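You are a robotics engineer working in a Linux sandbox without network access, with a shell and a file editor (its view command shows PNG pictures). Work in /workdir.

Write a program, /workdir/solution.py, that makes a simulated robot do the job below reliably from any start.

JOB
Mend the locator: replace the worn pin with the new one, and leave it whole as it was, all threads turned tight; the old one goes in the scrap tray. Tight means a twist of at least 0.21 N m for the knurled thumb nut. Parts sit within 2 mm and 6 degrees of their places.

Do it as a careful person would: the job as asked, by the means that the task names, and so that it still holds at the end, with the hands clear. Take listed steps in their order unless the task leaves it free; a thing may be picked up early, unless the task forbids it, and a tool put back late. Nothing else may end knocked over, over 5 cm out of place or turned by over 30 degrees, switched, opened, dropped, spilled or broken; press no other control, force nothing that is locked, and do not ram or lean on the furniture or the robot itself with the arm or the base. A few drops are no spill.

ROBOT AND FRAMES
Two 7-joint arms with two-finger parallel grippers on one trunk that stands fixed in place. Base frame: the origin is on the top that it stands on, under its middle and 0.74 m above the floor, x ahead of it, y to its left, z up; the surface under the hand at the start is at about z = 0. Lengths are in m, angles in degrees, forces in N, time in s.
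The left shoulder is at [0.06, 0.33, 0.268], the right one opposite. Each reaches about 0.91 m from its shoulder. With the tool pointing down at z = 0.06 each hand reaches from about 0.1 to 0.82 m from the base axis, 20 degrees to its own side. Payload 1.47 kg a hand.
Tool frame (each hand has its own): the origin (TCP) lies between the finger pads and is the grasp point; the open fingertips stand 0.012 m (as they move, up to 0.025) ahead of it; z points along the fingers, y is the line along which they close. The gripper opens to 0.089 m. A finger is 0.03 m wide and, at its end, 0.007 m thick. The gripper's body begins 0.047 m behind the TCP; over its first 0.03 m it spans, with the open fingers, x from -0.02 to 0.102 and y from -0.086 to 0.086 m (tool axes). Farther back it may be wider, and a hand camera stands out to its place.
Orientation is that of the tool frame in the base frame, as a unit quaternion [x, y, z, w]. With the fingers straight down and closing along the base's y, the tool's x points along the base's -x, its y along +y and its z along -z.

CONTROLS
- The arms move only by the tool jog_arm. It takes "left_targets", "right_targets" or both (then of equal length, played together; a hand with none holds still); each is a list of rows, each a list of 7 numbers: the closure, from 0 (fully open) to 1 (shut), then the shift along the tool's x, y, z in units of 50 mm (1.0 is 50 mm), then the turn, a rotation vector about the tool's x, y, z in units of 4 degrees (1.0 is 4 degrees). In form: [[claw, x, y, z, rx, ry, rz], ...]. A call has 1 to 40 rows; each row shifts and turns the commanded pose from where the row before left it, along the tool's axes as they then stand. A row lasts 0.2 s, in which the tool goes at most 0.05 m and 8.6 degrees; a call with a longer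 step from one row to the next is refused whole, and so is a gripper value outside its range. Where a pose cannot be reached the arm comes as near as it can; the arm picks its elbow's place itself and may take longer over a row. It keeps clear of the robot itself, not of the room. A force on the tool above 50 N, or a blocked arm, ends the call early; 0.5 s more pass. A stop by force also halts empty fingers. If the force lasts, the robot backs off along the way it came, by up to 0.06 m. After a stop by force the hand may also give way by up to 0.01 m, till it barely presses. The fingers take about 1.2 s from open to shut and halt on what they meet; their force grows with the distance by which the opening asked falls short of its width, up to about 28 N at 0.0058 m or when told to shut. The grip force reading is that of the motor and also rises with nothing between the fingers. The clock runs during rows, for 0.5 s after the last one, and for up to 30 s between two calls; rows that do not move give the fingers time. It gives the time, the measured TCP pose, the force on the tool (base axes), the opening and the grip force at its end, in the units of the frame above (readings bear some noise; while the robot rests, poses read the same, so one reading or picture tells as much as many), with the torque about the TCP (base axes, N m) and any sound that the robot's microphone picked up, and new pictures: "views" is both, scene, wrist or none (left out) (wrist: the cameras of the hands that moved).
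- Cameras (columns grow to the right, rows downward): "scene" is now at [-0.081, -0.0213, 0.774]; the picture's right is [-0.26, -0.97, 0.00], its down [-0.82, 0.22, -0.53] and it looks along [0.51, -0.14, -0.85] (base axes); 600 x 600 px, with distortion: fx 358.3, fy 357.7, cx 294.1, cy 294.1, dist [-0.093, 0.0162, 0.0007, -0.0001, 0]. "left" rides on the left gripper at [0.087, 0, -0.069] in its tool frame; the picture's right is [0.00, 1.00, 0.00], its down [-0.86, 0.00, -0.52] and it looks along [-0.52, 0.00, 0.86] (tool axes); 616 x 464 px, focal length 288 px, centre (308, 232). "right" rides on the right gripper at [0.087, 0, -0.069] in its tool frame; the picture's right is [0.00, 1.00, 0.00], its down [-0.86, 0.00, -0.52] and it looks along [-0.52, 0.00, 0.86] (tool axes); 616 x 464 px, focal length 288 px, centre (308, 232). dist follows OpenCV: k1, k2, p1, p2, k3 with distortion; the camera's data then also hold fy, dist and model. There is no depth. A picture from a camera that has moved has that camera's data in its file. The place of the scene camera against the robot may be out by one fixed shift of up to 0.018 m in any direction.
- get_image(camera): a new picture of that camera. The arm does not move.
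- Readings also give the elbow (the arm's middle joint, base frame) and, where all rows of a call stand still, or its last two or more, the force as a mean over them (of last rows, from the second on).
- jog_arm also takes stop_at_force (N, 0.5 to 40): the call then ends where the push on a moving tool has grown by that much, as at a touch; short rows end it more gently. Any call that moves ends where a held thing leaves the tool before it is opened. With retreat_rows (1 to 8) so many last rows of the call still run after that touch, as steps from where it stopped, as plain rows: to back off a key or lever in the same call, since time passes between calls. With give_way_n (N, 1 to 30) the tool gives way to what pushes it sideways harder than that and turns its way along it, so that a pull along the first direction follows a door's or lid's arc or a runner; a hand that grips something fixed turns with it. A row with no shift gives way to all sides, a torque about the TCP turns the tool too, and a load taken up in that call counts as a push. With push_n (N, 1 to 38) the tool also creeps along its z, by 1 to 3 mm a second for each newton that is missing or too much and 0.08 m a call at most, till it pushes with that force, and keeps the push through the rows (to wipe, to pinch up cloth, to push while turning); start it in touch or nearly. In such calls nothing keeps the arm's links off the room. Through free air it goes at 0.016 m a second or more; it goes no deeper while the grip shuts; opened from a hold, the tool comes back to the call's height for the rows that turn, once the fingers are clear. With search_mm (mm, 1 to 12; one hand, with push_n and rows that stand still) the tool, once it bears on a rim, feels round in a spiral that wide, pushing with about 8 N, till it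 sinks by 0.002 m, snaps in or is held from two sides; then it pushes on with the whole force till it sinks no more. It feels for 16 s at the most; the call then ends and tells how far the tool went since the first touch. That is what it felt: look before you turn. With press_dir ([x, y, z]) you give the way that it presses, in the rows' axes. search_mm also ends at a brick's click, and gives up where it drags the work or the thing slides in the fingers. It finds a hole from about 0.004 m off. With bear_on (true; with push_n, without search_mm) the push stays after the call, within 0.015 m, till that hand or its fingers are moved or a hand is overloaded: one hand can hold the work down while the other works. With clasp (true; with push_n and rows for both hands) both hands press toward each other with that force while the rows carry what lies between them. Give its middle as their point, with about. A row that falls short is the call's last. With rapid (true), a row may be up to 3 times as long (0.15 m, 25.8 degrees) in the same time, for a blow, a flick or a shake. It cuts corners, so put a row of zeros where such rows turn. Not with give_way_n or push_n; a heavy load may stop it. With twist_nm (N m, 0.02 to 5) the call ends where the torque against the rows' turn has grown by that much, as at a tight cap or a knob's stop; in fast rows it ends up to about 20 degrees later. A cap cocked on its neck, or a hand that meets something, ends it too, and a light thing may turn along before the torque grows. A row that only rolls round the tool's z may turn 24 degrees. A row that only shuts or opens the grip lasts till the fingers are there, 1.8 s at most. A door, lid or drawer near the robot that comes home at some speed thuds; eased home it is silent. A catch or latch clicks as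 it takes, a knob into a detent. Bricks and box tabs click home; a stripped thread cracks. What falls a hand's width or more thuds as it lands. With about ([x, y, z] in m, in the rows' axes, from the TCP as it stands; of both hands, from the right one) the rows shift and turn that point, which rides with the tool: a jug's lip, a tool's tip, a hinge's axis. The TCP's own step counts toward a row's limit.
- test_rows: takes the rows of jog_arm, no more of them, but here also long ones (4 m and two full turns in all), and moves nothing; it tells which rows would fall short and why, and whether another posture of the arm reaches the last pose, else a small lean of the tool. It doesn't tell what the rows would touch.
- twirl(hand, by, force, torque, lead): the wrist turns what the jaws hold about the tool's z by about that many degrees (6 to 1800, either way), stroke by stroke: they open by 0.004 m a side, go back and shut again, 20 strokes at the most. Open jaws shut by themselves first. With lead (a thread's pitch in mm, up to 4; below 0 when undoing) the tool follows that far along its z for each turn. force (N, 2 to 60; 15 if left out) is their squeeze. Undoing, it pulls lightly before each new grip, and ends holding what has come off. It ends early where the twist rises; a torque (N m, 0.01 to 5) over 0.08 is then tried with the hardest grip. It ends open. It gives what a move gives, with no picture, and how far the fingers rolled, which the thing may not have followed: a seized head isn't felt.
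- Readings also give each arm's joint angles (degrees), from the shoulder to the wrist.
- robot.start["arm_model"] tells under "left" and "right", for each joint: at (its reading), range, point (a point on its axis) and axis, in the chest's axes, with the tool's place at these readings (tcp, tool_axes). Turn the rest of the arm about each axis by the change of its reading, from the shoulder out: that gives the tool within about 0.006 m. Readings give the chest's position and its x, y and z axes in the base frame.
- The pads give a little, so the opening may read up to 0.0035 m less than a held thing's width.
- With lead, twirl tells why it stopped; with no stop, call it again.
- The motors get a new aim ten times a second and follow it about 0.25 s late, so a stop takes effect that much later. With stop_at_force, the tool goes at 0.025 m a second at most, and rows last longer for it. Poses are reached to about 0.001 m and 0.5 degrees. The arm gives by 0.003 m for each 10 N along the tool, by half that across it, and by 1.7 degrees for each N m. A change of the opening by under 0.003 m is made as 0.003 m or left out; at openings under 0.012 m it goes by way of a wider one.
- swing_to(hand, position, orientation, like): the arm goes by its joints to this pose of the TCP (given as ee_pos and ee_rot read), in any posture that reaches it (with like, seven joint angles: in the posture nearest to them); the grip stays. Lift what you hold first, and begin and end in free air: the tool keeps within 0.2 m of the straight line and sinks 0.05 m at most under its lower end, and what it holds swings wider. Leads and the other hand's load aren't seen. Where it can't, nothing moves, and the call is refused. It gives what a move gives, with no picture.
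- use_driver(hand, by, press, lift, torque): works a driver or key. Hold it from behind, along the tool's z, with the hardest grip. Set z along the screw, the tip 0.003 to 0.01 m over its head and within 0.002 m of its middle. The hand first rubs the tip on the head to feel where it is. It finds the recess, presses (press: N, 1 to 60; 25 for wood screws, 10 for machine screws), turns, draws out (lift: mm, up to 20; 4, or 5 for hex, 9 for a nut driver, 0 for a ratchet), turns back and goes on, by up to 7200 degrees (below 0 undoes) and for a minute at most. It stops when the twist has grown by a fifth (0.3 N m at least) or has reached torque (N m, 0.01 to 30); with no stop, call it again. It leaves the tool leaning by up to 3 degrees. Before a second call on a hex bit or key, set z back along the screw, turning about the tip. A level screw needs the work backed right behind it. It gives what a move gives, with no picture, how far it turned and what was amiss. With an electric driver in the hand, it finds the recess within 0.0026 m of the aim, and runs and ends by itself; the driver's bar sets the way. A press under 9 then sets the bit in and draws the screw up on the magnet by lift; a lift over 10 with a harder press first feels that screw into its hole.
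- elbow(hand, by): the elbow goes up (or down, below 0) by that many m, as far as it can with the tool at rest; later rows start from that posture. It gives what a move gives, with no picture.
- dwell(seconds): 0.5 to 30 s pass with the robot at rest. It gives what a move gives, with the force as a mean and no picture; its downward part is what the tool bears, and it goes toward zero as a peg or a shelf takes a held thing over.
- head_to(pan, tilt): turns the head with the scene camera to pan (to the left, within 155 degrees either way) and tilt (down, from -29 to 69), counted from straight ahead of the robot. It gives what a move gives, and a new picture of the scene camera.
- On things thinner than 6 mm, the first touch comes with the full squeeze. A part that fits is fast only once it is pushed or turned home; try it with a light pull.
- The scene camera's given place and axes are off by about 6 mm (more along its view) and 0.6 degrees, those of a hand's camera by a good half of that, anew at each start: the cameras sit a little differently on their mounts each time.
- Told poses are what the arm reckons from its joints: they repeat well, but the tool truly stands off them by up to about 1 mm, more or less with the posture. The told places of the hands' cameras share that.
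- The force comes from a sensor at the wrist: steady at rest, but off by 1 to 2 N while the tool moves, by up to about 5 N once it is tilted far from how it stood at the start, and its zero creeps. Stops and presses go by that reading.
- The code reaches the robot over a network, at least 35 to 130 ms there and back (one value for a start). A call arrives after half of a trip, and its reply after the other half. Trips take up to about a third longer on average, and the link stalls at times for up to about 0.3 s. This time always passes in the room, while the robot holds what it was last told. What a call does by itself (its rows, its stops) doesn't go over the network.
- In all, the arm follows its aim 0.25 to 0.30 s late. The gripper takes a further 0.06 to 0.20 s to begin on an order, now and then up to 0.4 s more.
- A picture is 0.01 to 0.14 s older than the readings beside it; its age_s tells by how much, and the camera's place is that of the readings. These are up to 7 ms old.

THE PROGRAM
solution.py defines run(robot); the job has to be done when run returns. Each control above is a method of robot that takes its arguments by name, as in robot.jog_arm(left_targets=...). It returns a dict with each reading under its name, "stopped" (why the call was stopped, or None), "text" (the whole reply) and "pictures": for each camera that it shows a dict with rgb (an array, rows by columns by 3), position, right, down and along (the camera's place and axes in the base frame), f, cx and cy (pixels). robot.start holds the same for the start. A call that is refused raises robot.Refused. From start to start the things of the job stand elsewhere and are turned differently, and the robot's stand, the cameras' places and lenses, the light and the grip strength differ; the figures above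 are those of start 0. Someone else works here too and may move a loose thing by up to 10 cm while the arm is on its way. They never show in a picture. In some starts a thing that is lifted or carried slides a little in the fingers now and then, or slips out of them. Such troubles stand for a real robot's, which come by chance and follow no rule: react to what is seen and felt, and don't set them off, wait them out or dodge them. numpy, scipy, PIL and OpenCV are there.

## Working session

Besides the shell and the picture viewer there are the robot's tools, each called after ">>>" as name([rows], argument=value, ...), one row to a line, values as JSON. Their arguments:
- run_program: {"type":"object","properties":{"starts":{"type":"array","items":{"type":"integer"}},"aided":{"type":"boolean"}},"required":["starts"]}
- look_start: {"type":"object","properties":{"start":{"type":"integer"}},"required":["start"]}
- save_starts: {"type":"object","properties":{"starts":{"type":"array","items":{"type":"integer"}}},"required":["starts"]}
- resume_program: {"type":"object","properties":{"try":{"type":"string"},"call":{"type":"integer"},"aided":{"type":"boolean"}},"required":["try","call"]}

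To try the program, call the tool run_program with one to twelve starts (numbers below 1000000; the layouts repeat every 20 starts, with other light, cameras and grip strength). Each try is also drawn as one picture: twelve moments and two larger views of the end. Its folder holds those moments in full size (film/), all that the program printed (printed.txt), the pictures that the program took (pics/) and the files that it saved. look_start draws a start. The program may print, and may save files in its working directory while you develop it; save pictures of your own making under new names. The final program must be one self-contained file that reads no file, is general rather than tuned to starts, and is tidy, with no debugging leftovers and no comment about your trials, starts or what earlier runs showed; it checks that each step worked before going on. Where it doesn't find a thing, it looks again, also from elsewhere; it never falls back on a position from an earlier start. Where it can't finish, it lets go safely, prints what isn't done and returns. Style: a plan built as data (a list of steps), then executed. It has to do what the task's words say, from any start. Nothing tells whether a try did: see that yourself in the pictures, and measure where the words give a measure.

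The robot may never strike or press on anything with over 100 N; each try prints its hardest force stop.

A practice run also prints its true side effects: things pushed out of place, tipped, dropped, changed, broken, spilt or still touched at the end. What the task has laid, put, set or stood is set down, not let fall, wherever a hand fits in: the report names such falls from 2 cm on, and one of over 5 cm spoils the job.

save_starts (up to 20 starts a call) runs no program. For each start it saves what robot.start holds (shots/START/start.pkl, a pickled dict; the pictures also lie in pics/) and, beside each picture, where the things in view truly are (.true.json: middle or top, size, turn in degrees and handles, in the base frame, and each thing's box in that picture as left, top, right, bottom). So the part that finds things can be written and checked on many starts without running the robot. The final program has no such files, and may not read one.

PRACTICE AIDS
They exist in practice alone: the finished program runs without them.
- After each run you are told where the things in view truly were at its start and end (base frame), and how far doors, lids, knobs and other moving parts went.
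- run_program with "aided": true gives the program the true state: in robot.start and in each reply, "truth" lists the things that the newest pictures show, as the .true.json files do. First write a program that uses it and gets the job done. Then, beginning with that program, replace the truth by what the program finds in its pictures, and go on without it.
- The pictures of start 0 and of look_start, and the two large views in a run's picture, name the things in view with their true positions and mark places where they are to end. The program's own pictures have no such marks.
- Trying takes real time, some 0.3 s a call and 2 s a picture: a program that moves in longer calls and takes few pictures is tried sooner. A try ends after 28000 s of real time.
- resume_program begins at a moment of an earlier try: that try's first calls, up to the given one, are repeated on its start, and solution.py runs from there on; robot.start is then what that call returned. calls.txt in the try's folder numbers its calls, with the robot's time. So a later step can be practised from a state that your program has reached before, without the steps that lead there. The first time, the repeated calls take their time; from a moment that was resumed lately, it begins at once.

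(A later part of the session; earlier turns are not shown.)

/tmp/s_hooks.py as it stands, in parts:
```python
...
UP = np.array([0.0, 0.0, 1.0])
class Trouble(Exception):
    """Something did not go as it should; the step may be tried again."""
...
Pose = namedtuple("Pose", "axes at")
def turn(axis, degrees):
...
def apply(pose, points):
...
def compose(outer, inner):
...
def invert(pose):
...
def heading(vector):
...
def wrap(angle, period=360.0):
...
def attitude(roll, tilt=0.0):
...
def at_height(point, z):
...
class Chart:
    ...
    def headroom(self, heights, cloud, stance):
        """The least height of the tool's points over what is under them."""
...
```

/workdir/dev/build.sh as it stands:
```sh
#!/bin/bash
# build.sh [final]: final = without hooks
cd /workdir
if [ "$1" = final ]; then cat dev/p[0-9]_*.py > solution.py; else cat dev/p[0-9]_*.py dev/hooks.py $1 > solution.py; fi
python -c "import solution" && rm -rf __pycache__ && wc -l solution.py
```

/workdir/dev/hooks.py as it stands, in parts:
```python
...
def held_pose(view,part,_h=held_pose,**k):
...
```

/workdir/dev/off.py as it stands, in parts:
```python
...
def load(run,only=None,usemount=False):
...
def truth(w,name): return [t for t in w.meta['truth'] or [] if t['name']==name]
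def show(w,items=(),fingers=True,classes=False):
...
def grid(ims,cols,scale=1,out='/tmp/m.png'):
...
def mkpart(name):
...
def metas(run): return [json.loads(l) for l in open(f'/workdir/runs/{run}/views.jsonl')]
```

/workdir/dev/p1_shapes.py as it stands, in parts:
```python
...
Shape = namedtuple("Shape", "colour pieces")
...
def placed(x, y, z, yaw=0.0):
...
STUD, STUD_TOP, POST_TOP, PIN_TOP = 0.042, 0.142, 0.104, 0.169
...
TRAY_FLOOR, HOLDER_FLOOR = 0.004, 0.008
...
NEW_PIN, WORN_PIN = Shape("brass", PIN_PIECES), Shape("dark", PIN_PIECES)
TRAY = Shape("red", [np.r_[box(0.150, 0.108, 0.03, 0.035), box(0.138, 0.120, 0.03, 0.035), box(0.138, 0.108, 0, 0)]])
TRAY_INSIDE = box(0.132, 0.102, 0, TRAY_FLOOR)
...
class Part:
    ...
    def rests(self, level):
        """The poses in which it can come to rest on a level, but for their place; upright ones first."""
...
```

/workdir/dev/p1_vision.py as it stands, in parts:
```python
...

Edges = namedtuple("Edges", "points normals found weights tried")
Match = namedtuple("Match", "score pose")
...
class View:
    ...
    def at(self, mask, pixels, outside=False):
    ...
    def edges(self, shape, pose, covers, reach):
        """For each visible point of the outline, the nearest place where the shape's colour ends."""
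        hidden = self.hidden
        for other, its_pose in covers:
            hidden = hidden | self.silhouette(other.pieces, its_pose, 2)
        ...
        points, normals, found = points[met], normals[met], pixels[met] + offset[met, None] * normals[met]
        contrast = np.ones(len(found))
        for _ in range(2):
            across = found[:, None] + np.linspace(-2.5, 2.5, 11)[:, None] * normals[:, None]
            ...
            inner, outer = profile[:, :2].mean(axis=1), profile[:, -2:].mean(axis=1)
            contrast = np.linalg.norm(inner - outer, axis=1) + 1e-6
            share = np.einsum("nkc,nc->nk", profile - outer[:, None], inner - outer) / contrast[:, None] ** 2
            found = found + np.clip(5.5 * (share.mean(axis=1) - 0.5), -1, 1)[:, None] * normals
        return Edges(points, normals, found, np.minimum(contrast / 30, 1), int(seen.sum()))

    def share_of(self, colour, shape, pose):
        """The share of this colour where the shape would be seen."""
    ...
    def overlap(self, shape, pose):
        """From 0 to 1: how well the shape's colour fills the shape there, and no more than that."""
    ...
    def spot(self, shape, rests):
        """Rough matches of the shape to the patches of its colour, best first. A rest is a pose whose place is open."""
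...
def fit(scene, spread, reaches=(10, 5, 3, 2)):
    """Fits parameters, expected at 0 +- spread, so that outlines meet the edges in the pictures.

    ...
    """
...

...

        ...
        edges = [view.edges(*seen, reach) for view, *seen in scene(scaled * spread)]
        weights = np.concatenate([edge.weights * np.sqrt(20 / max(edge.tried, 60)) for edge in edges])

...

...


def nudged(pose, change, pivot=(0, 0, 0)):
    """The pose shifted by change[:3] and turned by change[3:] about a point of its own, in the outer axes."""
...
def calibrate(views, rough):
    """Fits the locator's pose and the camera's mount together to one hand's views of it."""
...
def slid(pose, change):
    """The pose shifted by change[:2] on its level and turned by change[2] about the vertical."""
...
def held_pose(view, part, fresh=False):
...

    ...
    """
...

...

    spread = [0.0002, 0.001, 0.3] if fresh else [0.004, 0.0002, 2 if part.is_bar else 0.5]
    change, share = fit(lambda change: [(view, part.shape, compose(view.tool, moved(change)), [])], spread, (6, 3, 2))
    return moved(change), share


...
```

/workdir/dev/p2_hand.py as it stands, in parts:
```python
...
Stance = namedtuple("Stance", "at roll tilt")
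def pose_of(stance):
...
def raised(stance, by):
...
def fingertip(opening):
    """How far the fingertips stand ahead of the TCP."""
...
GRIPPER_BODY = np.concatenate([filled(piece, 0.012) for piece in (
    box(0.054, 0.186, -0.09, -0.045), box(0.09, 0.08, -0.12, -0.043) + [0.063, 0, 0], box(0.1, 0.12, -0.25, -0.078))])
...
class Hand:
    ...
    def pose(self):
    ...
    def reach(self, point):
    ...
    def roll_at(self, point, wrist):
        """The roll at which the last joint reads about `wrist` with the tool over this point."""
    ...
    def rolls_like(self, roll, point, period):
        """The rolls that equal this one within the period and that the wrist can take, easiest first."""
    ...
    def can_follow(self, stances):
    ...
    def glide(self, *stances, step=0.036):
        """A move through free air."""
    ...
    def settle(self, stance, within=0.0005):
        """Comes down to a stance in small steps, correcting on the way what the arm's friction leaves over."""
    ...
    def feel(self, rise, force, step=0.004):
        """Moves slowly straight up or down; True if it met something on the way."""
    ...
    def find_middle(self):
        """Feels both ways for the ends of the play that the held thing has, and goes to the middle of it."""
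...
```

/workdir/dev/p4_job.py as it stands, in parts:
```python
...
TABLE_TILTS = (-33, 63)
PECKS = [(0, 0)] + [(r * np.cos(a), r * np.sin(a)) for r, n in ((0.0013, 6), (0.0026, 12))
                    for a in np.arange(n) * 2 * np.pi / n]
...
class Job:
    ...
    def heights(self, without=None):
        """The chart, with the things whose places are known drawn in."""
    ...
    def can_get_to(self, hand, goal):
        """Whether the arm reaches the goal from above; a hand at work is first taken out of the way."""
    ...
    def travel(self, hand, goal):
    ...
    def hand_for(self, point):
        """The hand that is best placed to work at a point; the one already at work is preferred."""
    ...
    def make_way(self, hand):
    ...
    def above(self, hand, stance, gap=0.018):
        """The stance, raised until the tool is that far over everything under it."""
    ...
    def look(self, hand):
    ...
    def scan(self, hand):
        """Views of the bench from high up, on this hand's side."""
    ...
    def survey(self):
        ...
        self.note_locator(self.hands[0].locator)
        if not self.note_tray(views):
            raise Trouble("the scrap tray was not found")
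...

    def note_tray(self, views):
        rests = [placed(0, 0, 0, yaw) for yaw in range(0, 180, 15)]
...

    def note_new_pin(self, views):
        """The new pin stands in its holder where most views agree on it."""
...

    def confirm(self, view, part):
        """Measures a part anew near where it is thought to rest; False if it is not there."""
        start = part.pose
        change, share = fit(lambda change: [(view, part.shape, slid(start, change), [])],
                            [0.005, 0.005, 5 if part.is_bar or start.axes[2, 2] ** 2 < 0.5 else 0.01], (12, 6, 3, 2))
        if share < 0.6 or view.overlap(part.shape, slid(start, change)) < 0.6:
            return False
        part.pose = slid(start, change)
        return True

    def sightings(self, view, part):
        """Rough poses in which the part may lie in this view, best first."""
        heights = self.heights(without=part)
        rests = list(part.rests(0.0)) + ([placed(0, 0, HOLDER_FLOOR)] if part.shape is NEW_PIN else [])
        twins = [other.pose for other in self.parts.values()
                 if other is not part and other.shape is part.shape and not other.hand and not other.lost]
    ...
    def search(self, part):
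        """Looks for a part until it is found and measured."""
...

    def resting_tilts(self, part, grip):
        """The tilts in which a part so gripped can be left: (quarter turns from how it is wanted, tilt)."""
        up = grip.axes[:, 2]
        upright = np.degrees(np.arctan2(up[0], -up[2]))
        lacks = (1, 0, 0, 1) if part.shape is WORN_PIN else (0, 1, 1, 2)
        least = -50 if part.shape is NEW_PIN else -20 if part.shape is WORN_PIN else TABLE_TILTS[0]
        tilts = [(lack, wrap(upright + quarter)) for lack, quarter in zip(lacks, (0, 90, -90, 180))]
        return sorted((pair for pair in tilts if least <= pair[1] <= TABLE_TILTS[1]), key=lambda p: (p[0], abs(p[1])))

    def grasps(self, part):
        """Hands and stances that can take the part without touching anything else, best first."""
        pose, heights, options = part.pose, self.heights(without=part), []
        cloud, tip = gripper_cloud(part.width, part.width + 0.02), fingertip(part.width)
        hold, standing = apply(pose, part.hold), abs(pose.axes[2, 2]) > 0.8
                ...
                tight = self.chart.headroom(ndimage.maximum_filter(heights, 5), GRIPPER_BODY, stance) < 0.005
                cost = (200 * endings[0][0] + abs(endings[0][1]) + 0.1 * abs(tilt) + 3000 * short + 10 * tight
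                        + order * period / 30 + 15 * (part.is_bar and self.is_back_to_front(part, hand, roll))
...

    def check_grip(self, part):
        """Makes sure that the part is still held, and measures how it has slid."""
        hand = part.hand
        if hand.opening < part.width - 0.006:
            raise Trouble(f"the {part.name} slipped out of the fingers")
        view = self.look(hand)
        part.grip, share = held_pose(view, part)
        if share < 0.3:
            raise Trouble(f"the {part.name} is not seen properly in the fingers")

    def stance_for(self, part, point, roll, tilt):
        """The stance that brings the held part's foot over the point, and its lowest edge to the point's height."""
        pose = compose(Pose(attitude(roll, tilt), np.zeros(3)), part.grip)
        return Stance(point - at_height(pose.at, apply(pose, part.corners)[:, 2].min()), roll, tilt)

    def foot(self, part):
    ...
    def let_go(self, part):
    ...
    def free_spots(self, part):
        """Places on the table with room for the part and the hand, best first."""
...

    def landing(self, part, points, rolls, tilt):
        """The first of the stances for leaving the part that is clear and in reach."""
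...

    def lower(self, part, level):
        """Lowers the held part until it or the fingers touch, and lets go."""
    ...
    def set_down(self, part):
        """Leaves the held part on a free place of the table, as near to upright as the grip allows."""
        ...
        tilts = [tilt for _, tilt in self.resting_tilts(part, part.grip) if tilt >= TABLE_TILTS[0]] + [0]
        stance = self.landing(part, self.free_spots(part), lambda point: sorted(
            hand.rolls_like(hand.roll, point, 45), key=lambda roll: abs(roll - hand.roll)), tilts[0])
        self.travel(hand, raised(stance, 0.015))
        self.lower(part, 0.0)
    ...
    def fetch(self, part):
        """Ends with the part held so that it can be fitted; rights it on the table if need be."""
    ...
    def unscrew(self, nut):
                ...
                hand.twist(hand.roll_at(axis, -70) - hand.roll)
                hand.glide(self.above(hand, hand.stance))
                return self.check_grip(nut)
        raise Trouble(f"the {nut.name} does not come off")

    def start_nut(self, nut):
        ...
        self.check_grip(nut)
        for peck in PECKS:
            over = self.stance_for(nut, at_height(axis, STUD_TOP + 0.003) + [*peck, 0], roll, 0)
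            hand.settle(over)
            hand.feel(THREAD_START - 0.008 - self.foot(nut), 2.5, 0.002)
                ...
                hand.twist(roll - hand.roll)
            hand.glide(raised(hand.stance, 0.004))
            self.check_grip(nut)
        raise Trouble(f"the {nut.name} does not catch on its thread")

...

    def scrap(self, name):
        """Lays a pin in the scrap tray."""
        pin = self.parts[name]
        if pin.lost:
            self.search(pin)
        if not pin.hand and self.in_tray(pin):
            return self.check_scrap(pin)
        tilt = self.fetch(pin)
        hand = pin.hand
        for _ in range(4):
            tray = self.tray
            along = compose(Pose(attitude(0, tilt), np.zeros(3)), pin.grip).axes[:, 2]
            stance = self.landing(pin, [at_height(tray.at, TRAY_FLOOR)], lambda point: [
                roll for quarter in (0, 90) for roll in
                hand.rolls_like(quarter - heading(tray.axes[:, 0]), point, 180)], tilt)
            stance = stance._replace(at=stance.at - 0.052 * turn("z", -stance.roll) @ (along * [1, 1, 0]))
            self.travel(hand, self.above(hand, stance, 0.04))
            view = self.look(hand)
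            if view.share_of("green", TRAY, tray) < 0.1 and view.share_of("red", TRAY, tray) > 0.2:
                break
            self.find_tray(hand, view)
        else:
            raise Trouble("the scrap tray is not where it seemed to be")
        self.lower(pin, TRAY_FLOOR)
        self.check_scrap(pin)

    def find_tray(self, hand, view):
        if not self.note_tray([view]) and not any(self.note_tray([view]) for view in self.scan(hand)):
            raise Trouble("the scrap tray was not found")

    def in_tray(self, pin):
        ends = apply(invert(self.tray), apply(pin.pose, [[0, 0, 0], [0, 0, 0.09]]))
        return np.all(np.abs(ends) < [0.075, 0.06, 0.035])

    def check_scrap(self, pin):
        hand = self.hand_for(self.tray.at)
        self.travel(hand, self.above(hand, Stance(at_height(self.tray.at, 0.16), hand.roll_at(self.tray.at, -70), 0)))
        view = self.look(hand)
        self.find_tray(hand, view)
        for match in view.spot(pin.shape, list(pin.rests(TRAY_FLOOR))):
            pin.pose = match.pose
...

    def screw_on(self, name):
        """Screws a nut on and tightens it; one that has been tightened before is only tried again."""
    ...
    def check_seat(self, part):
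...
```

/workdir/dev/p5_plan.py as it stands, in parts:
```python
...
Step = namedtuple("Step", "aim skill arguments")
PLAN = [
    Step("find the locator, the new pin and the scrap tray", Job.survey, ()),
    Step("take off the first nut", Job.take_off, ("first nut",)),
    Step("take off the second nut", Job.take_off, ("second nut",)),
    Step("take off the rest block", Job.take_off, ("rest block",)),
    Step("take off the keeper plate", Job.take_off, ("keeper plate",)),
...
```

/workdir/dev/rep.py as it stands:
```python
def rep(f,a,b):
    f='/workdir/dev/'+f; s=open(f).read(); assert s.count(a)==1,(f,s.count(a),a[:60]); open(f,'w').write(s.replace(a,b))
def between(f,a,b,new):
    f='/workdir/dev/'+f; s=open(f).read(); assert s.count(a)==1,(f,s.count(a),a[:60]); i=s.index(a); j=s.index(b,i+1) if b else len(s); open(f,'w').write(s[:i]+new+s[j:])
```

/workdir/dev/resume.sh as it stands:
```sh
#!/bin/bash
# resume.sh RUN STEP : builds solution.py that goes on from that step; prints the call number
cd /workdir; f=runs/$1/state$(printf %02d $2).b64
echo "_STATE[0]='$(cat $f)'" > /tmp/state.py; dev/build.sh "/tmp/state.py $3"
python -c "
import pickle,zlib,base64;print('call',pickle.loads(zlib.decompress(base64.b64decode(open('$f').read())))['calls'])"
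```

```bash
cd /workdir; python - <<'E'
exec(open('/workdir/dev/rep.py').read())
rep('p1_vision.py','Edges = namedtuple("Edges", "points normals found weights tried")','Edges = namedtuple("Edges", "points normals found tried")')
rep('p1_vision.py','        contrast = np.ones(len(found))\n','')
rep('p1_vision.py','''            contrast = np.linalg.norm(inner - outer, axis=1) + 1e-6
            share = np.einsum("nkc,nc->nk", profile - outer[:, None], inner - outer) / contrast[:, None] ** 2
''','''            contrast = np.sum((inner - outer) ** 2, axis=1, keepdims=True) + 1e-6
            share = np.einsum("nkc,nc->nk", profile - outer[:, None], inner - outer) / contrast
''')
rep('p1_vision.py','Edges(points, normals, found, np.minimum(contrast / 30, 1), int(seen.sum()))','Edges(points, normals, found, int(seen.sum()))')
rep('p1_vision.py','np.concatenate([edge.weights * np.sqrt(20 / max(edge.tried, 60)) for edge in edges])','np.concatenate([np.full(len(edge.found), np.sqrt(20 / max(edge.tried, 60))) for edge in edges])')
rep('p1_vision.py','''    spread = [0.0002, 0.001, 0.3] if fresh else [0.004, 0.0002, 2 if part.is_bar else 0.5]
    change, share = fit(lambda change: [(view, part.shape, compose(view.tool, moved(change)), [])], spread, (6, 3, 2))
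''','''    spread = [0.004, 0.001, 1.5] if part.is_bar else [0.0002, 0.001, 0.3] if fresh else [0.004, 0.0002, 0.5]
    change, share = fit(lambda change: [(view, part.shape, compose(view.tool, moved(change)), [])], spread)
''')
between('p4_job.py','    def confirm(self, view, part):','    def sightings(','''    def confirm(self, view, part):
        """Measures a part anew near where it is thought to rest; False if it is not there."""
        start, is_round = part.pose, not part.is_bar and abs(part.pose.axes[2, 2]) > 0.8

        def moved(change):
            return nudged(slid(start, change), [0, 0, change[3], 0, 0, 0])

        change, share = fit(lambda change: [(view, part.shape, moved(change), [])],
                            [0.005, 0.005, 0.01 if is_round else 5, 0.001 if part.is_bar else 0.0003], (12, 6, 3, 2))
        if share < 0.45 or view.overlap(part.shape, moved(change)) < 0.6:
            return False
        part.pose = slid(start, change)
        return True

''')
E
cat > /tmp/t5.py <<'E'
exec(open('/workdir/dev/off.py').read())
for run in ['016_start100','016_start101','016_start102','016_start103','016_start104','016_start105']:
    ms=metas(run)
    for hand in ('left','right'):
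        ns=[m['n'] for m in ms if m['who'].startswith('study') and m['hand']==hand][:6]
        V=load(run,ns); vs=[V[n] for n in ns]
        m=[m for m in ms if m['hand']==hand and m['loc']][:1] or [m for m in ms if m['loc']][:1]
        l=m[0]['loc']; r=calibrate(vs,placed(l[0]+.003,l[1]-.002,0,l[3]+2))
        print(run,hand,'%.2f'%r.score,(r.pose.at-l[:3])*1000,'%.2f'%(heading(r.pose.axes[:,0])-l[3]),(vs[0].camera.mount-m[0]['mount'])*[1,1,1,1e3,1e3,1e3] if m[0]['hand']==hand else '')
E
python /tmp/t5.py; grep CAL runs/016_start10*/moves.txt | cut -c1-60
```

```text
016_start100 left 0.94 [ 0.82 -0.19  0.  ] -0.10 
016_start100 right 0.92 [0. 0. 0.] 0.01 [-0.    0.   -0.   -0.01 -0.    0.  ]
016_start101 left 0.94 [0. 0. 0.] 0.01 [-0.    0.   -0.   -0.01 -0.    0.01]
016_start101 right 0.94 [0.   0.01 0.  ] 0.01 [-0.    0.   -0.01 -0.01 -0.01  0.01]
016_start102 left 0.94 [ 0.1  -0.11  0.  ] -0.02 
016_start102 right 0.94 [0. 0. 0.] 0.01 [-0.    0.   -0.   -0.01 -0.    0.01]
016_start103 left 0.95 [ 0. -0.  0.] 0.01 [ 0.    0.   -0.01 -0.    0.   -0.  ]
016_start103 right 0.95 [-0.  0.  0.] 0.01 [-0.    0.   -0.01 -0.01 -0.    0.01]
016_start104 left 0.95 [ 0.33 -1.12  0.  ] 0.28 
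016_start104 right 0.94 [0. 0. 0.] 0.01 [-0.    0.   -0.01 -0.02 -0.    0.01]
016_start105 left 0.91 [ 0. -0.  0.] 0.01 [ 0.    0.   -0.01 -0.01 -0.    0.  ]
016_start105 right 0.95 [0. 0. 0.] 0.01 [-0.    0.   -0.01 -0.01 -0.01  0.01]
runs/016_start100/moves.txt:[64] CAL 0.94 (285.7 -50.2 0.0) 
runs/016_start100/moves.txt:[90] CAL 0.92 (284.9 -50.0 0.0) 
runs/016_start101/moves.txt:[66] CAL 0.94 (335.0 49.7 0.0) y
runs/016_start101/moves.txt:[93] CAL 0.94 (335.3 50.2 0.0) y
runs/016_start102/moves.txt:[65] CAL 0.94 (285.2 149.9 0.0) 
runs/016_start102/moves.txt:[90] CAL 0.94 (285.1 150.1 0.0) 
runs/016_start103/moves.txt:[67] CAL 0.95 (234.9 150.7 0.0) 
runs/016_start103/moves.txt:[92] CAL 0.95 (235.3 150.1 0.0) 
runs/016_start104/moves.txt:[66] CAL 0.95 (285.0 -0.2 0.0) y
runs/016_start104/moves.txt:[94] CAL 0.93 (284.7 1.0 0.0) ya
runs/016_start105/moves.txt:[62] CAL 0.91 (335.1 100.4 0.0) 
runs/016_start105/moves.txt:[88] CAL 0.95 (334.2 100.2 0.0) 
```

```bash
cd /workdir; cat > /tmp/x2.py <<'E'

def _exp(job):
    pin=job.parts['worn pin']; tray=job.tray; H=job.heights(without=pin); Hm=ndimage.maximum_filter(H,3)
    print('loc',job.locator.at,'tray',tray.at,heading(tray.axes[:,0]))
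    tip=fingertip(.016); hold=apply(pin.pose,pin.hold); seen=set()
    for hand in job.hands:
        job.make_way(hand)
        for gt in (-30,-45):
            ok=[]
            for roll in sorted(hand.rolls_like(0,hold,30)):
                st=Stance(hold-(tip-pin.depth)*attitude(roll,gt)[:,2],roll,gt)
                if hand.can_follow([raised(st,.06),st,raised(st,.06)]): ok.append(st)
            print(hand.name,'grip',gt,[int(s.roll) for s in ok],'easy',int(hand.roll_at(hold,-70)))
            for st in ok[::max(1,len(ok)//2)][:3]:
                pin.grip=compose(invert(pose_of(st)),pin.pose)
                for lt in (gt+65,gt+75,gt+90):
                    res=''
                    for roll in np.arange(-180,361,30)*hand.side:
                        along=compose(Pose(attitude(0,lt),np.zeros(3)),pin.grip).axes[:,2]
                        s=job.stance_for(pin,at_height(tray.at,TRAY_FLOOR+.004),roll,lt)
                        s=s._replace(at=s.at-0.047*turn('z',-roll)@(along*[1,1,0]))
                        hr=job.chart.headroom(Hm,GRIPPER_BODY,s)
                        rows=hand.rows([raised(st,.06),st,raised(st,.06),raised(s,.2),s],.15,45)
                        try: t=job.robot.test_rows(**{hand.name+'_targets':rows})['text']
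                        except job.robot.Refused as e: t='REF '+str(e)
                        good='every row is in reach' in t
                        k=t[:40]
                        if not good and len(seen)<6 and k not in seen: seen.add(k); print('   TXT',int(st.roll),lt,roll,t[:600])
                        res+=('O' if hr>.002 else 'h') if good else ('p' if 'another posture' in t and 'no other' not in t else '.')
                    print('  from',int(st.roll),'lay',lt,res)
PLAN[5]=Step('exp',_exp,()); del PLAN[6:]
E
dev/resume.sh 016_start102 5 /tmp/x2.py
```

```text
1521 solution.py
call 223
```

>>> resume_program(try="016_start102", call=223, aided=true)

```text
start 102: the program ran to its end; ended at 440 s after 613 calls; force stops 0; side effects: none; picture: runs/020_start102/film.png
truly, at the start (base frame, m): new pin middle [0.34, 0.35, 0.053], turned -90.0 degrees; blue keeper plate middle [0.285, 0.15, 0.11], turned -90.0 degrees; black rest block middle [0.285, 0.15, 0.127], turned -90.0 degrees; knurled thumb nut middle [0.285, 0.192, 0.141], turned -90.0 degrees; knurled thumb nut middle [0.285, 0.108, 0.141], turned -90.0 degrees; worn pin middle [0.285, 0.15, 0.124], turned -90.0 degrees; loc scrap top [0.266, -0.116, 0.004], turned -120.0 degrees; leaflet middle [0.608, 0.158, 0.133], turned -95.0 degrees; scrap tray middle [0.266, -0.116, 0.018], turned -120.0 degrees
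truly, at the end (base frame, m): new pin middle [0.34, 0.35, 0.053], turned -90.0 degrees; blue keeper plate middle [0.378, 0.003, 0.006], turned -90.0 degrees; black rest block middle [0.383, -0.433, 0.011], turned -90.0 degrees; knurled thumb nut middle [0.387, -0.312, 0.009], turned -156.0 degrees; knurled thumb nut middle [0.389, -0.223, 0.009], turned -159.0 degrees; worn pin middle [0.285, 0.15, 0.124], turned -90.0 degrees; loc scrap top [0.266, -0.116, 0.004], turned -120.0 degrees
other posture of the arm reaches the last pose)
   TXT -30 35 -150 right hand would fall short: row 9, 10, 11 (row 9: the arm would meet the robot's body; short by 0.039 m and 21.0 degrees; another posture of the arm reaches the last pose)
   TXT -30 35 120 right hand would fall short: row 10, 11 (row 10: joint 2, 4 at its end (1 is at the shoulder); short by 0.012 m and 0.0 degrees; another posture of the arm reaches the last pose)
   TXT -30 35 150 right hand would fall short: row 11, 12 (row 11: joint 4 at its end (1 is at the shoulder); short by 0.006 m and 0.0 degrees; another posture of the arm reaches the last pose)
  from -30 lay 35 pphOOOOOOOpphhhOOOO
  from -30 lay 45 pphOOOOOOOpphhhOOOO
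   TXT -30 60 150 right hand would fall short: row 10, 11, 12 (row 10: joint 4 at its end (1 is at the shoulder); short by 0.04 m and 29.0 degrees; no clear posture reaches the last pose from here; it does with the tool turned by [-7.0, -4.0, -13.0] degrees about the base axes)
  from -30 lay 60 pphhhhhOhh..hhhhhhh
   TXT 120 35 -150 right hand would fall short: row 11, 12, 13 (row 11: the arm would meet the robot's body; short by 0.015 m and 16.0 degrees; another posture of the arm reaches the last pose)
  from 120 lay 35 pphOOOOOOOpphhhOOOO
  from 120 lay 45 pphOOOOOOOpphhhOOOO
  from 120 lay 60 pphhhhhOhh..hhhhhhh
  from 270 lay 35 pphOOOOOOOpphhhOOOO
  from 270 lay 45 pphOOOOOOOpphhhOOOO
  from 270 lay 60 pphhhhhOhh..hhhhhhh
right grip -45 [-30, 0, 30, 60, 150, 180, 210, 240, 270] easy 45
  from -30 lay 20 pppOOOOOOOhhhhhOOOO
  from -30 lay 30 pphOOOOOOOpphhhOOOO
  from -30 lay 45 pphOOOOOOOpphhhOOOO
  from 150 lay 20 pppOOOOOOOppphhOOOO
  from 150 lay 30 pphOOOOOOOppphhOOOO
  from 150 lay 45 pppOOOOOOOppphhOOOO
  from 270 lay 20 pppOOOOOOOhhhhhOOOO
  from 270 lay 30 pphOOOOOOOpphhhOOOO
  from 270 lay 45 pphOOOOOOOpphhhOOOO
left grip -30 [-270, -240, -210, -180, -150, -120, -90, -60, -30, 0] easy -71
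  from -270 lay 35 p.pOOOOOOOhhh.hOOpp
  from -270 lay 45 p..ppOOOOOhhh..Oppp
  from -270 lay 60 p.....hhhhhhh.....p
  from -120 lay 35 p.pOOOOOOOhhh.hOOOp
  from -120 lay 45 p..ppOOOOOhhh..Oppp
  from -120 lay 60 p.....hhhhhhh.....p
left grip -45 [-270, -240, -210, -180, -150, -120, -90, -60, -30, 0] easy -71
  from -270 lay 20 pppOOOOOOOhhhhhOOpp
  from -270 lay 30 p.pOOOOOOOhhh.hOOOp
  from -270 lay 45 p..ppOOOOOhhh..Oppp
  from -120 lay 20 pppOOOOOOOhhhhhOOOp
  from -120 lay 30 p.pOOOOOOOhhh.hOOOp
  from -120 lay 45 p..ppOOOOOhhh..Oppp
The locator is mended.
```

```bash
cd /workdir; cat > /tmp/t6.py <<'E'
exec(open('/workdir/dev/off.py').read())
ims=[]
for run in ['014_start1','015_start1','016_start100','016_start101','016_start104','016_start105']:
    ms=metas(run)
    ns=[m['n'] for m in ms if m['who'].startswith('scrap') or m['who'].startswith('check_scrap')][:3]
    V=load(run,ns,True)
    for n in ns:
        v=V[n]; t=truth(v,'scrap tray')[0]; T=placed(*t['centre'][:2],0,t['yaw'])
        s=slid(T,[.012,-.008,6]); c,sh=fit(lambda c:[(v,TRAY,slid(s,c),[])],[.02,.02,10],(24,12,6,4)); q=slid(s,c)
        ins=Shape('dark',[TRAY_INSIDE]); pin=mkpart('worn pin')
        m=v.spot(WORN_PIN,list(pin.rests(TRAY_FLOOR)))
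        tp=truth(v,'worn pin')
        sp=v.spot(TRAY,[placed(0,0,0,y) for y in range(0,180,15)])[:1]
        print(run,n,v.meta['who'][:12],'err',(q.at-T.at)[:2]*1000,'%.1f'%wrap(heading(q.axes[:,0])-t['yaw'],180),'sh %.2f ov %.2f'%(sh,v.overlap(TRAY,q)),'spot %.2f'%(sp[0].score if sp else 0),'dark %.3f'%v.share_of('dark',ins,q),'pin',[(round(x.score,2),int(1000*np.linalg.norm(apply(x.pose,[0,0,.045])-tp[0]['centre']))) for x in m[:2]] if tp else '')
        if len(ims)<12 and n in ns[:2] and run[:3]=='016': ims.append(show(v,[(TRAY,q)]))
        if len(ims)<12 and n==ns[1] and run[:3]=='016': ims.append(show(v,[(TRAY,q)],classes=True))
grid(ims,3,.7)
E
python /tmp/t6.py
```

```text
014_start1 34 scrap err [ 0.28 -1.77] -0.2 sh 0.78 ov 0.51 spot 0.15 dark 0.270 pin [(0.61, 58), (0.6, 51)]
014_start1 36 scrap err [ 0.64 -1.92] 0.4 sh 0.95 ov 0.51 spot 0.16 dark 0.270 pin [(0.62, 59), (0.6, 51)]
014_start1 38 scrap err [ 0.26 -1.82] 0.2 sh 0.87 ov 0.51 spot 0.16 dark 0.269 pin [(0.62, 58), (0.61, 54)]
015_start1 2 scrap err [ 0.64 -1.65] 0.1 sh 0.86 ov 0.53 spot 0.15 dark 0.272 pin [(0.61, 58), (0.6, 50)]
015_start1 4 check_scrap< err [-0.13  0.83] 0.2 sh 0.88 ov 0.97 spot 0.80 dark 0.075 pin [(0.53, 0), (0.48, 4)]
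016_start100 34 scrap err [-0.43 -0.5 ] -0.1 sh 0.70 ov 0.65 spot 0.24 dark 0.258 pin [(0.59, 25), (0.54, 54)]
016_start100 36 check_scrap< err [0.65 0.93] -0.2 sh 0.86 ov 0.97 spot 0.77 dark 0.082 pin [(0.59, 1), (0.53, 3)]
016_start100 63 check_scrap< err [0.52 1.01] -0.1 sh 0.84 ov 0.97 spot 0.77 dark 0.081 pin [(0.59, 2), (0.53, 1)]
016_start101 34 scrap err [ 0.25 -1.36] -0.1 sh 0.80 ov 0.52 spot 0.14 dark 0.281 pin [(0.6, 60), (0.6, 54)]
016_start101 36 check_scrap< err [0.36 0.49] 0.1 sh 0.86 ov 0.97 spot 0.80 dark 0.079 pin [(0.56, 1), (0.52, 3)]
016_start101 61 check_scrap< err [0.73 0.21] 0.1 sh 0.86 ov 0.97 spot 0.81 dark 0.080 pin [(0.57, 2), (0.53, 1)]
016_start104 34 scrap err [1.64 1.62] 0.3 sh 0.81 ov 0.73 spot 0.31 dark 0.255 pin [(0.6, 47), (0.58, 52)]
016_start104 36 check_scrap< err [0.91 2.16] 0.1 sh 0.84 ov 0.97 spot 0.75 dark 0.077 pin [(0.59, 462), (0.59, 517)]
016_start104 97 check_scrap< err [1.21 1.72] 0.1 sh 0.85 ov 0.97 spot 0.75 dark 0.078 pin [(0.59, 462), (0.58, 524)]
016_start105 34 scrap err [-0.2  1.5] 0.0 sh 0.82 ov 0.64 spot 0.26 dark 0.287 pin [(0.6, 38), (0.54, 71)]
016_start105 36 check_scrap< err [-0.03  0.95] 0.1 sh 0.69 ov 0.96 spot 0.82 dark 0.069 pin [(0.68, 655), (0.68, 655)]
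016_start105 61 check_scrap< err [-0.4   0.91] 0.0 sh 0.70 ov 0.96 spot 0.82 dark 0.068 pin [(0.68, 981), (0.67, 965)]
```

View /tmp/m.png

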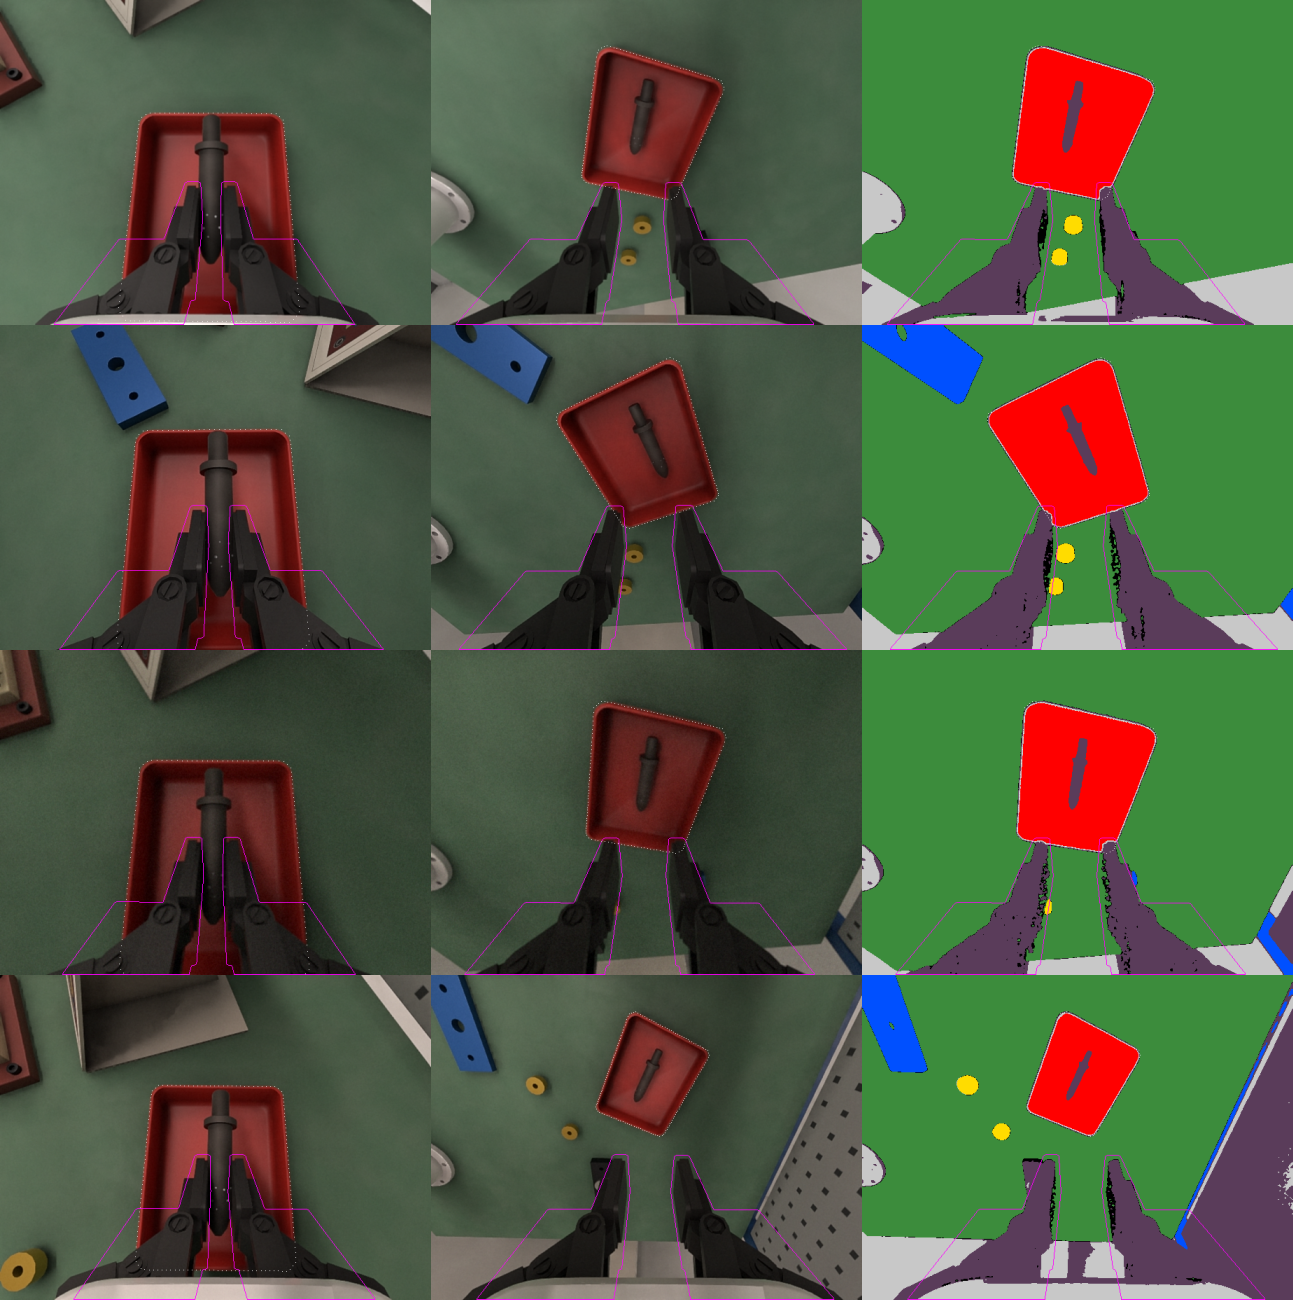

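```bash
cd /workdir; python - <<'E'
exec(open('/workdir/dev/rep.py').read())
F='p4_job.py'
# tray
between(F,'    def note_tray(self, views):','    def note_new_pin(','''    def spot_tray(self, views):
        """Finds the tray in whichever view shows it best; False if none does."""
        rests = [placed(0, 0, 0, yaw) for yaw in range(0, 180, 15)]
        matches = [(match, view) for view in views for match in view.spot(TRAY, rests)[:1] if match.score > 0.3]
        return any(self.confirm_tray(view, match.pose) for match, view in sorted(matches, key=lambda m: -m[0].score))

    def confirm_tray(self, view, rough):
        change, share = fit(lambda change: [(view, TRAY, slid(rough, change), [])], [0.02, 0.02, 10], (24, 12, 6, 4))
        if share > 0.5:
            self.tray = slid(rough, change)
        return share > 0.5

    def find_tray(self, hand):
        """Measures the tray anew from where the hand is; looks round for it if it is no longer there."""
        view = self.look(hand)
        if not (self.confirm_tray(view, self.tray) or self.spot_tray([view])
                or any(self.spot_tray([view]) for view in self.scan(hand))):
            raise Trouble("the scrap tray was not found")
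        return view

''')
rep(F,'if not self.note_tray(views):','if not self.spot_tray(views):')
between(F,'    def resting_tilts(self, part, grip):','    def grasps(','''    def resting_tilts(self, part, grip):
        """The tilts in which a part so gripped can be left: (quarter turns from how it is wanted, tilt).

        The worn pin is wanted lying; it is laid down at a slope, foot first.
        """
        up = grip.axes[:, 2]
        upright = np.degrees(np.arctan2(up[0], -up[2]))
        turns = ((0, 70), (0, -70), (1, 0)) if part.shape is WORN_PIN else ((0, 0), (1, 90), (1, -90), (2, 180))
        least = -50 if part.shape is NEW_PIN else -22 if part.shape is WORN_PIN else TABLE_TILTS[0]
        tilts = [(lack, wrap(upright + by)) for lack, by in turns]
        return sorted((pair for pair in tilts if least <= pair[1] <= TABLE_TILTS[1]), key=lambda p: (p[0], abs(p[1])))

''')
rep(F,'cost = (200 * endings[0][0] + abs(endings[0][1]) + 0.1 * abs(tilt) + 3000 * short + 10 * tight','cost = (200 * endings[0][0] + max(abs(endings[0][1]), abs(tilt)) + 3000 * short + 10 * tight')
between(F,'    def check_grip(self, part):','    def stance_for(','''    def check_grip(self, part):
        """Makes sure that the part is still held, and measures how it has slid; False if that is not seen well."""
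        if part.hand.opening < part.width - 0.006:
            raise Trouble(f"the {part.name} slipped out of the fingers")
        grip, share = held_pose(self.look(part.hand), part)
        if share > 0.3:
            part.grip = grip
        return share > 0.3

    def insist_on_grip(self, part):
        if not self.check_grip(part):
            self.set_down(part)
            raise Trouble(f"the {part.name} did not sit properly in the fingers")

''')
rep(F,'''                hand.glide(self.above(hand, hand.stance))
                return self.check_grip(nut)
''','''                hand.glide(self.above(hand, hand.stance))
                self.check_grip(nut)
                return
''')
rep(F,'''        self.check_grip(nut)
        for peck in PECKS:
''','''        for peck in PECKS:
            self.insist_on_grip(nut)
''')
rep(F,'''            hand.glide(raised(hand.stance, 0.004))
            self.check_grip(nut)
''','''            hand.glide(raised(hand.stance, 0.004))
''')
between(F,'    def landing(self, part, points, rolls, tilt):','    def lower(','''    def landing(self, part, stances):
        """The first of the stances for leaving the part that is clear and in reach."""
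        heights = ndimage.maximum_filter(self.heights(), 3)
        for stance in stances:
            if (self.chart.headroom(heights, GRIPPER_BODY, stance) > 0.002
                    and self.can_get_to(part.hand, raised(stance, 0.003))):
                return stance
        raise Trouble(f"there is no place to leave the {part.name}")

''')
rep(F,'''        stance = self.landing(part, self.free_spots(part), lambda point: sorted(
            hand.rolls_like(hand.roll, point, 45), key=lambda roll: abs(roll - hand.roll)), tilts[0])
''','''        stance = self.landing(part, (
            self.stance_for(part, point, roll, tilts[0]) for point in self.free_spots(part)
            for roll in sorted(hand.rolls_like(hand.roll, point, 45), key=lambda roll: abs(roll - hand.roll))))
''')
between(F,'    def scrap(self, name):','    def screw_on(','''    def scrap(self, name):
        """Lays a pin in the scrap tray."""
        pin = self.parts[name]
        if pin.lost:
            self.search(pin)
        if pin.hand or not self.in_tray(pin):
            tilt = self.fetch(pin)
            self.hover_over_tray(pin, tilt)
            self.lower(pin, TRAY_FLOOR)
        self.check_scrap(pin)

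    def hover_over_tray(self, pin, tilt):
        """Brings the middle of the held pin over that of the tray, along the tray if there is room for the hand."""
        hand = pin.hand
        for _ in range(4):
            tray = self.tray
            rolls = [roll for askew in (0, 30, -30, 60, -60, 90)
                     for roll in hand.rolls_like(askew - heading(tray.axes[:, 0]), tray.at, 180)]
            halves = [attitude(roll, tilt) @ pin.grip.axes[:, 2] * [0.045, 0.045, 0] for roll in rolls]
            stance = self.landing(pin, (self.stance_for(pin, at_height(tray.at, TRAY_FLOOR) - half, roll, tilt)
                                        for roll, half in zip(rolls, halves)))
            self.travel(hand, self.above(hand, stance, 0.04))
            hover = hand.aim
            self.find_tray(hand)
            if hand.aim is hover and np.abs(apply(self.tray, TRAY_INSIDE) - apply(tray, TRAY_INSIDE)).max() < 0.005:
                return
        raise Trouble("the scrap tray is not where it seemed to be")

    def in_tray(self, pin):
        ends = apply(invert(self.tray), apply(pin.pose, [[0, 0, 0], [0, 0, 0.09]]))
        return np.all(np.abs(ends) < [0.075, 0.06, 0.045])

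    def check_scrap(self, pin):
        """Makes sure that a dark patch of the pin's size shows on the tray's floor."""
        hand = self.hand_for(self.tray.at)
        for wrist in (-70, -140, 20):
            stance = Stance(at_height(self.tray.at, 0.16), hand.roll_at(self.tray.at, wrist), 0)
            self.travel(hand, self.above(hand, stance))
            view = self.find_tray(hand)
            pin.pose = compose(self.tray, Pose(turn("y", 90), np.array([-0.045, 0, 0.014])))
            if 0.04 < view.share_of("dark", Shape("dark", [TRAY_INSIDE]), self.tray) < 0.2:
                return
        pin.lost = True
        raise Trouble(f"the {pin.name} is not seen in the tray")

    def put_on(self, name):
        """Fits the pin, the plate or the block."""
        part = self.parts[name]
        if part.lost:
            self.search(part)
        if not part.seated:
            stance = self.hover_over_seat(part, self.fetch(part))
            self.insist_on_grip(part)
            tilt = self.resting_tilts(part, part.grip)[0][1]
            rim = at_height(compose(part.hand.locator, part.seat).at, PIN_TOP if part.is_bar else POST_TOP)
            part.hand.settle(self.stance_for(part, rim + 0.003 * UP, stance.roll, tilt))
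            self.slide_home(part)
            part.seated = True
            self.let_go(part)
            part.pose = compose(self.locator, part.seat)
        self.check_seat(part)

    def hover_over_seat(self, part, tilt):
        """Brings a held part over the locator, a bar the way round that it was if the arm allows."""
        hand = part.hand
        seat = compose(hand.locator, part.seat)
        if part.is_bar:
            length = attitude(0, tilt) @ part.grip.axes[:, 0]
            rolls = [roll for half in (0, 180) for roll in
                     hand.rolls_like(half + heading(length) - heading(seat.axes[:, 0]), seat.at, 360)]
        else:
            rolls = hand.rolls_like(-heading(seat.axes[:, 0]), seat.at, 180 if abs(tilt) < 6 else 30)
        stance = self.landing(part, (self.stance_for(part, seat.at + 0.002 * UP, roll, tilt) for roll in rolls))
        self.travel(hand, self.above(hand, stance, 0.012))
        return stance

    def slide_home(self, part):
        """Eases the held part down to its seat.

        Where it catches with something already in its holes, it is centred by feel; on a rim it is tried a little aside.
        """
        hand, level, rim = part.hand, part.seat.at[2], STUD_TOP if part.is_bar else POST_TOP
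        middle, shifts = None, list(BAR_PECKS if part.is_bar else PECKS)
        for _ in range(20):
            hand.feel(level - 0.003 - self.foot(part), 4)
            foot = self.foot(part)
            if foot < level + 0.0018:
                return
            if not shifts or foot > rim + 0.015:
                break
            hand.glide(raised(hand.stance, 0.003))
            if foot < rim - 0.004 or part.is_bar and middle is None:
                hand.find_middle()
                middle, shifts = hand.stance, shifts[1:]
            else:
                middle, (x, y, yaw) = middle or hand.stance, shifts.pop(1 if len(shifts) > 1 else 0)
                hand.settle(Stance(at_height(middle.at + [x, y, 0], hand.aim.at[2]), middle.roll + yaw, middle.tilt))
        raise Trouble(f"the {part.name} does not go on")

''')
E
grep -n "PECKS" dev/p4_job.py
```

```text
10:PECKS = [(0, 0)] + [(r * np.cos(a), r * np.sin(a)) for r, n in ((0.0013, 6), (0.0026, 12))
496:        for peck in PECKS:
633:        middle, shifts = None, list(BAR_PECKS if part.is_bar else PECKS)
```

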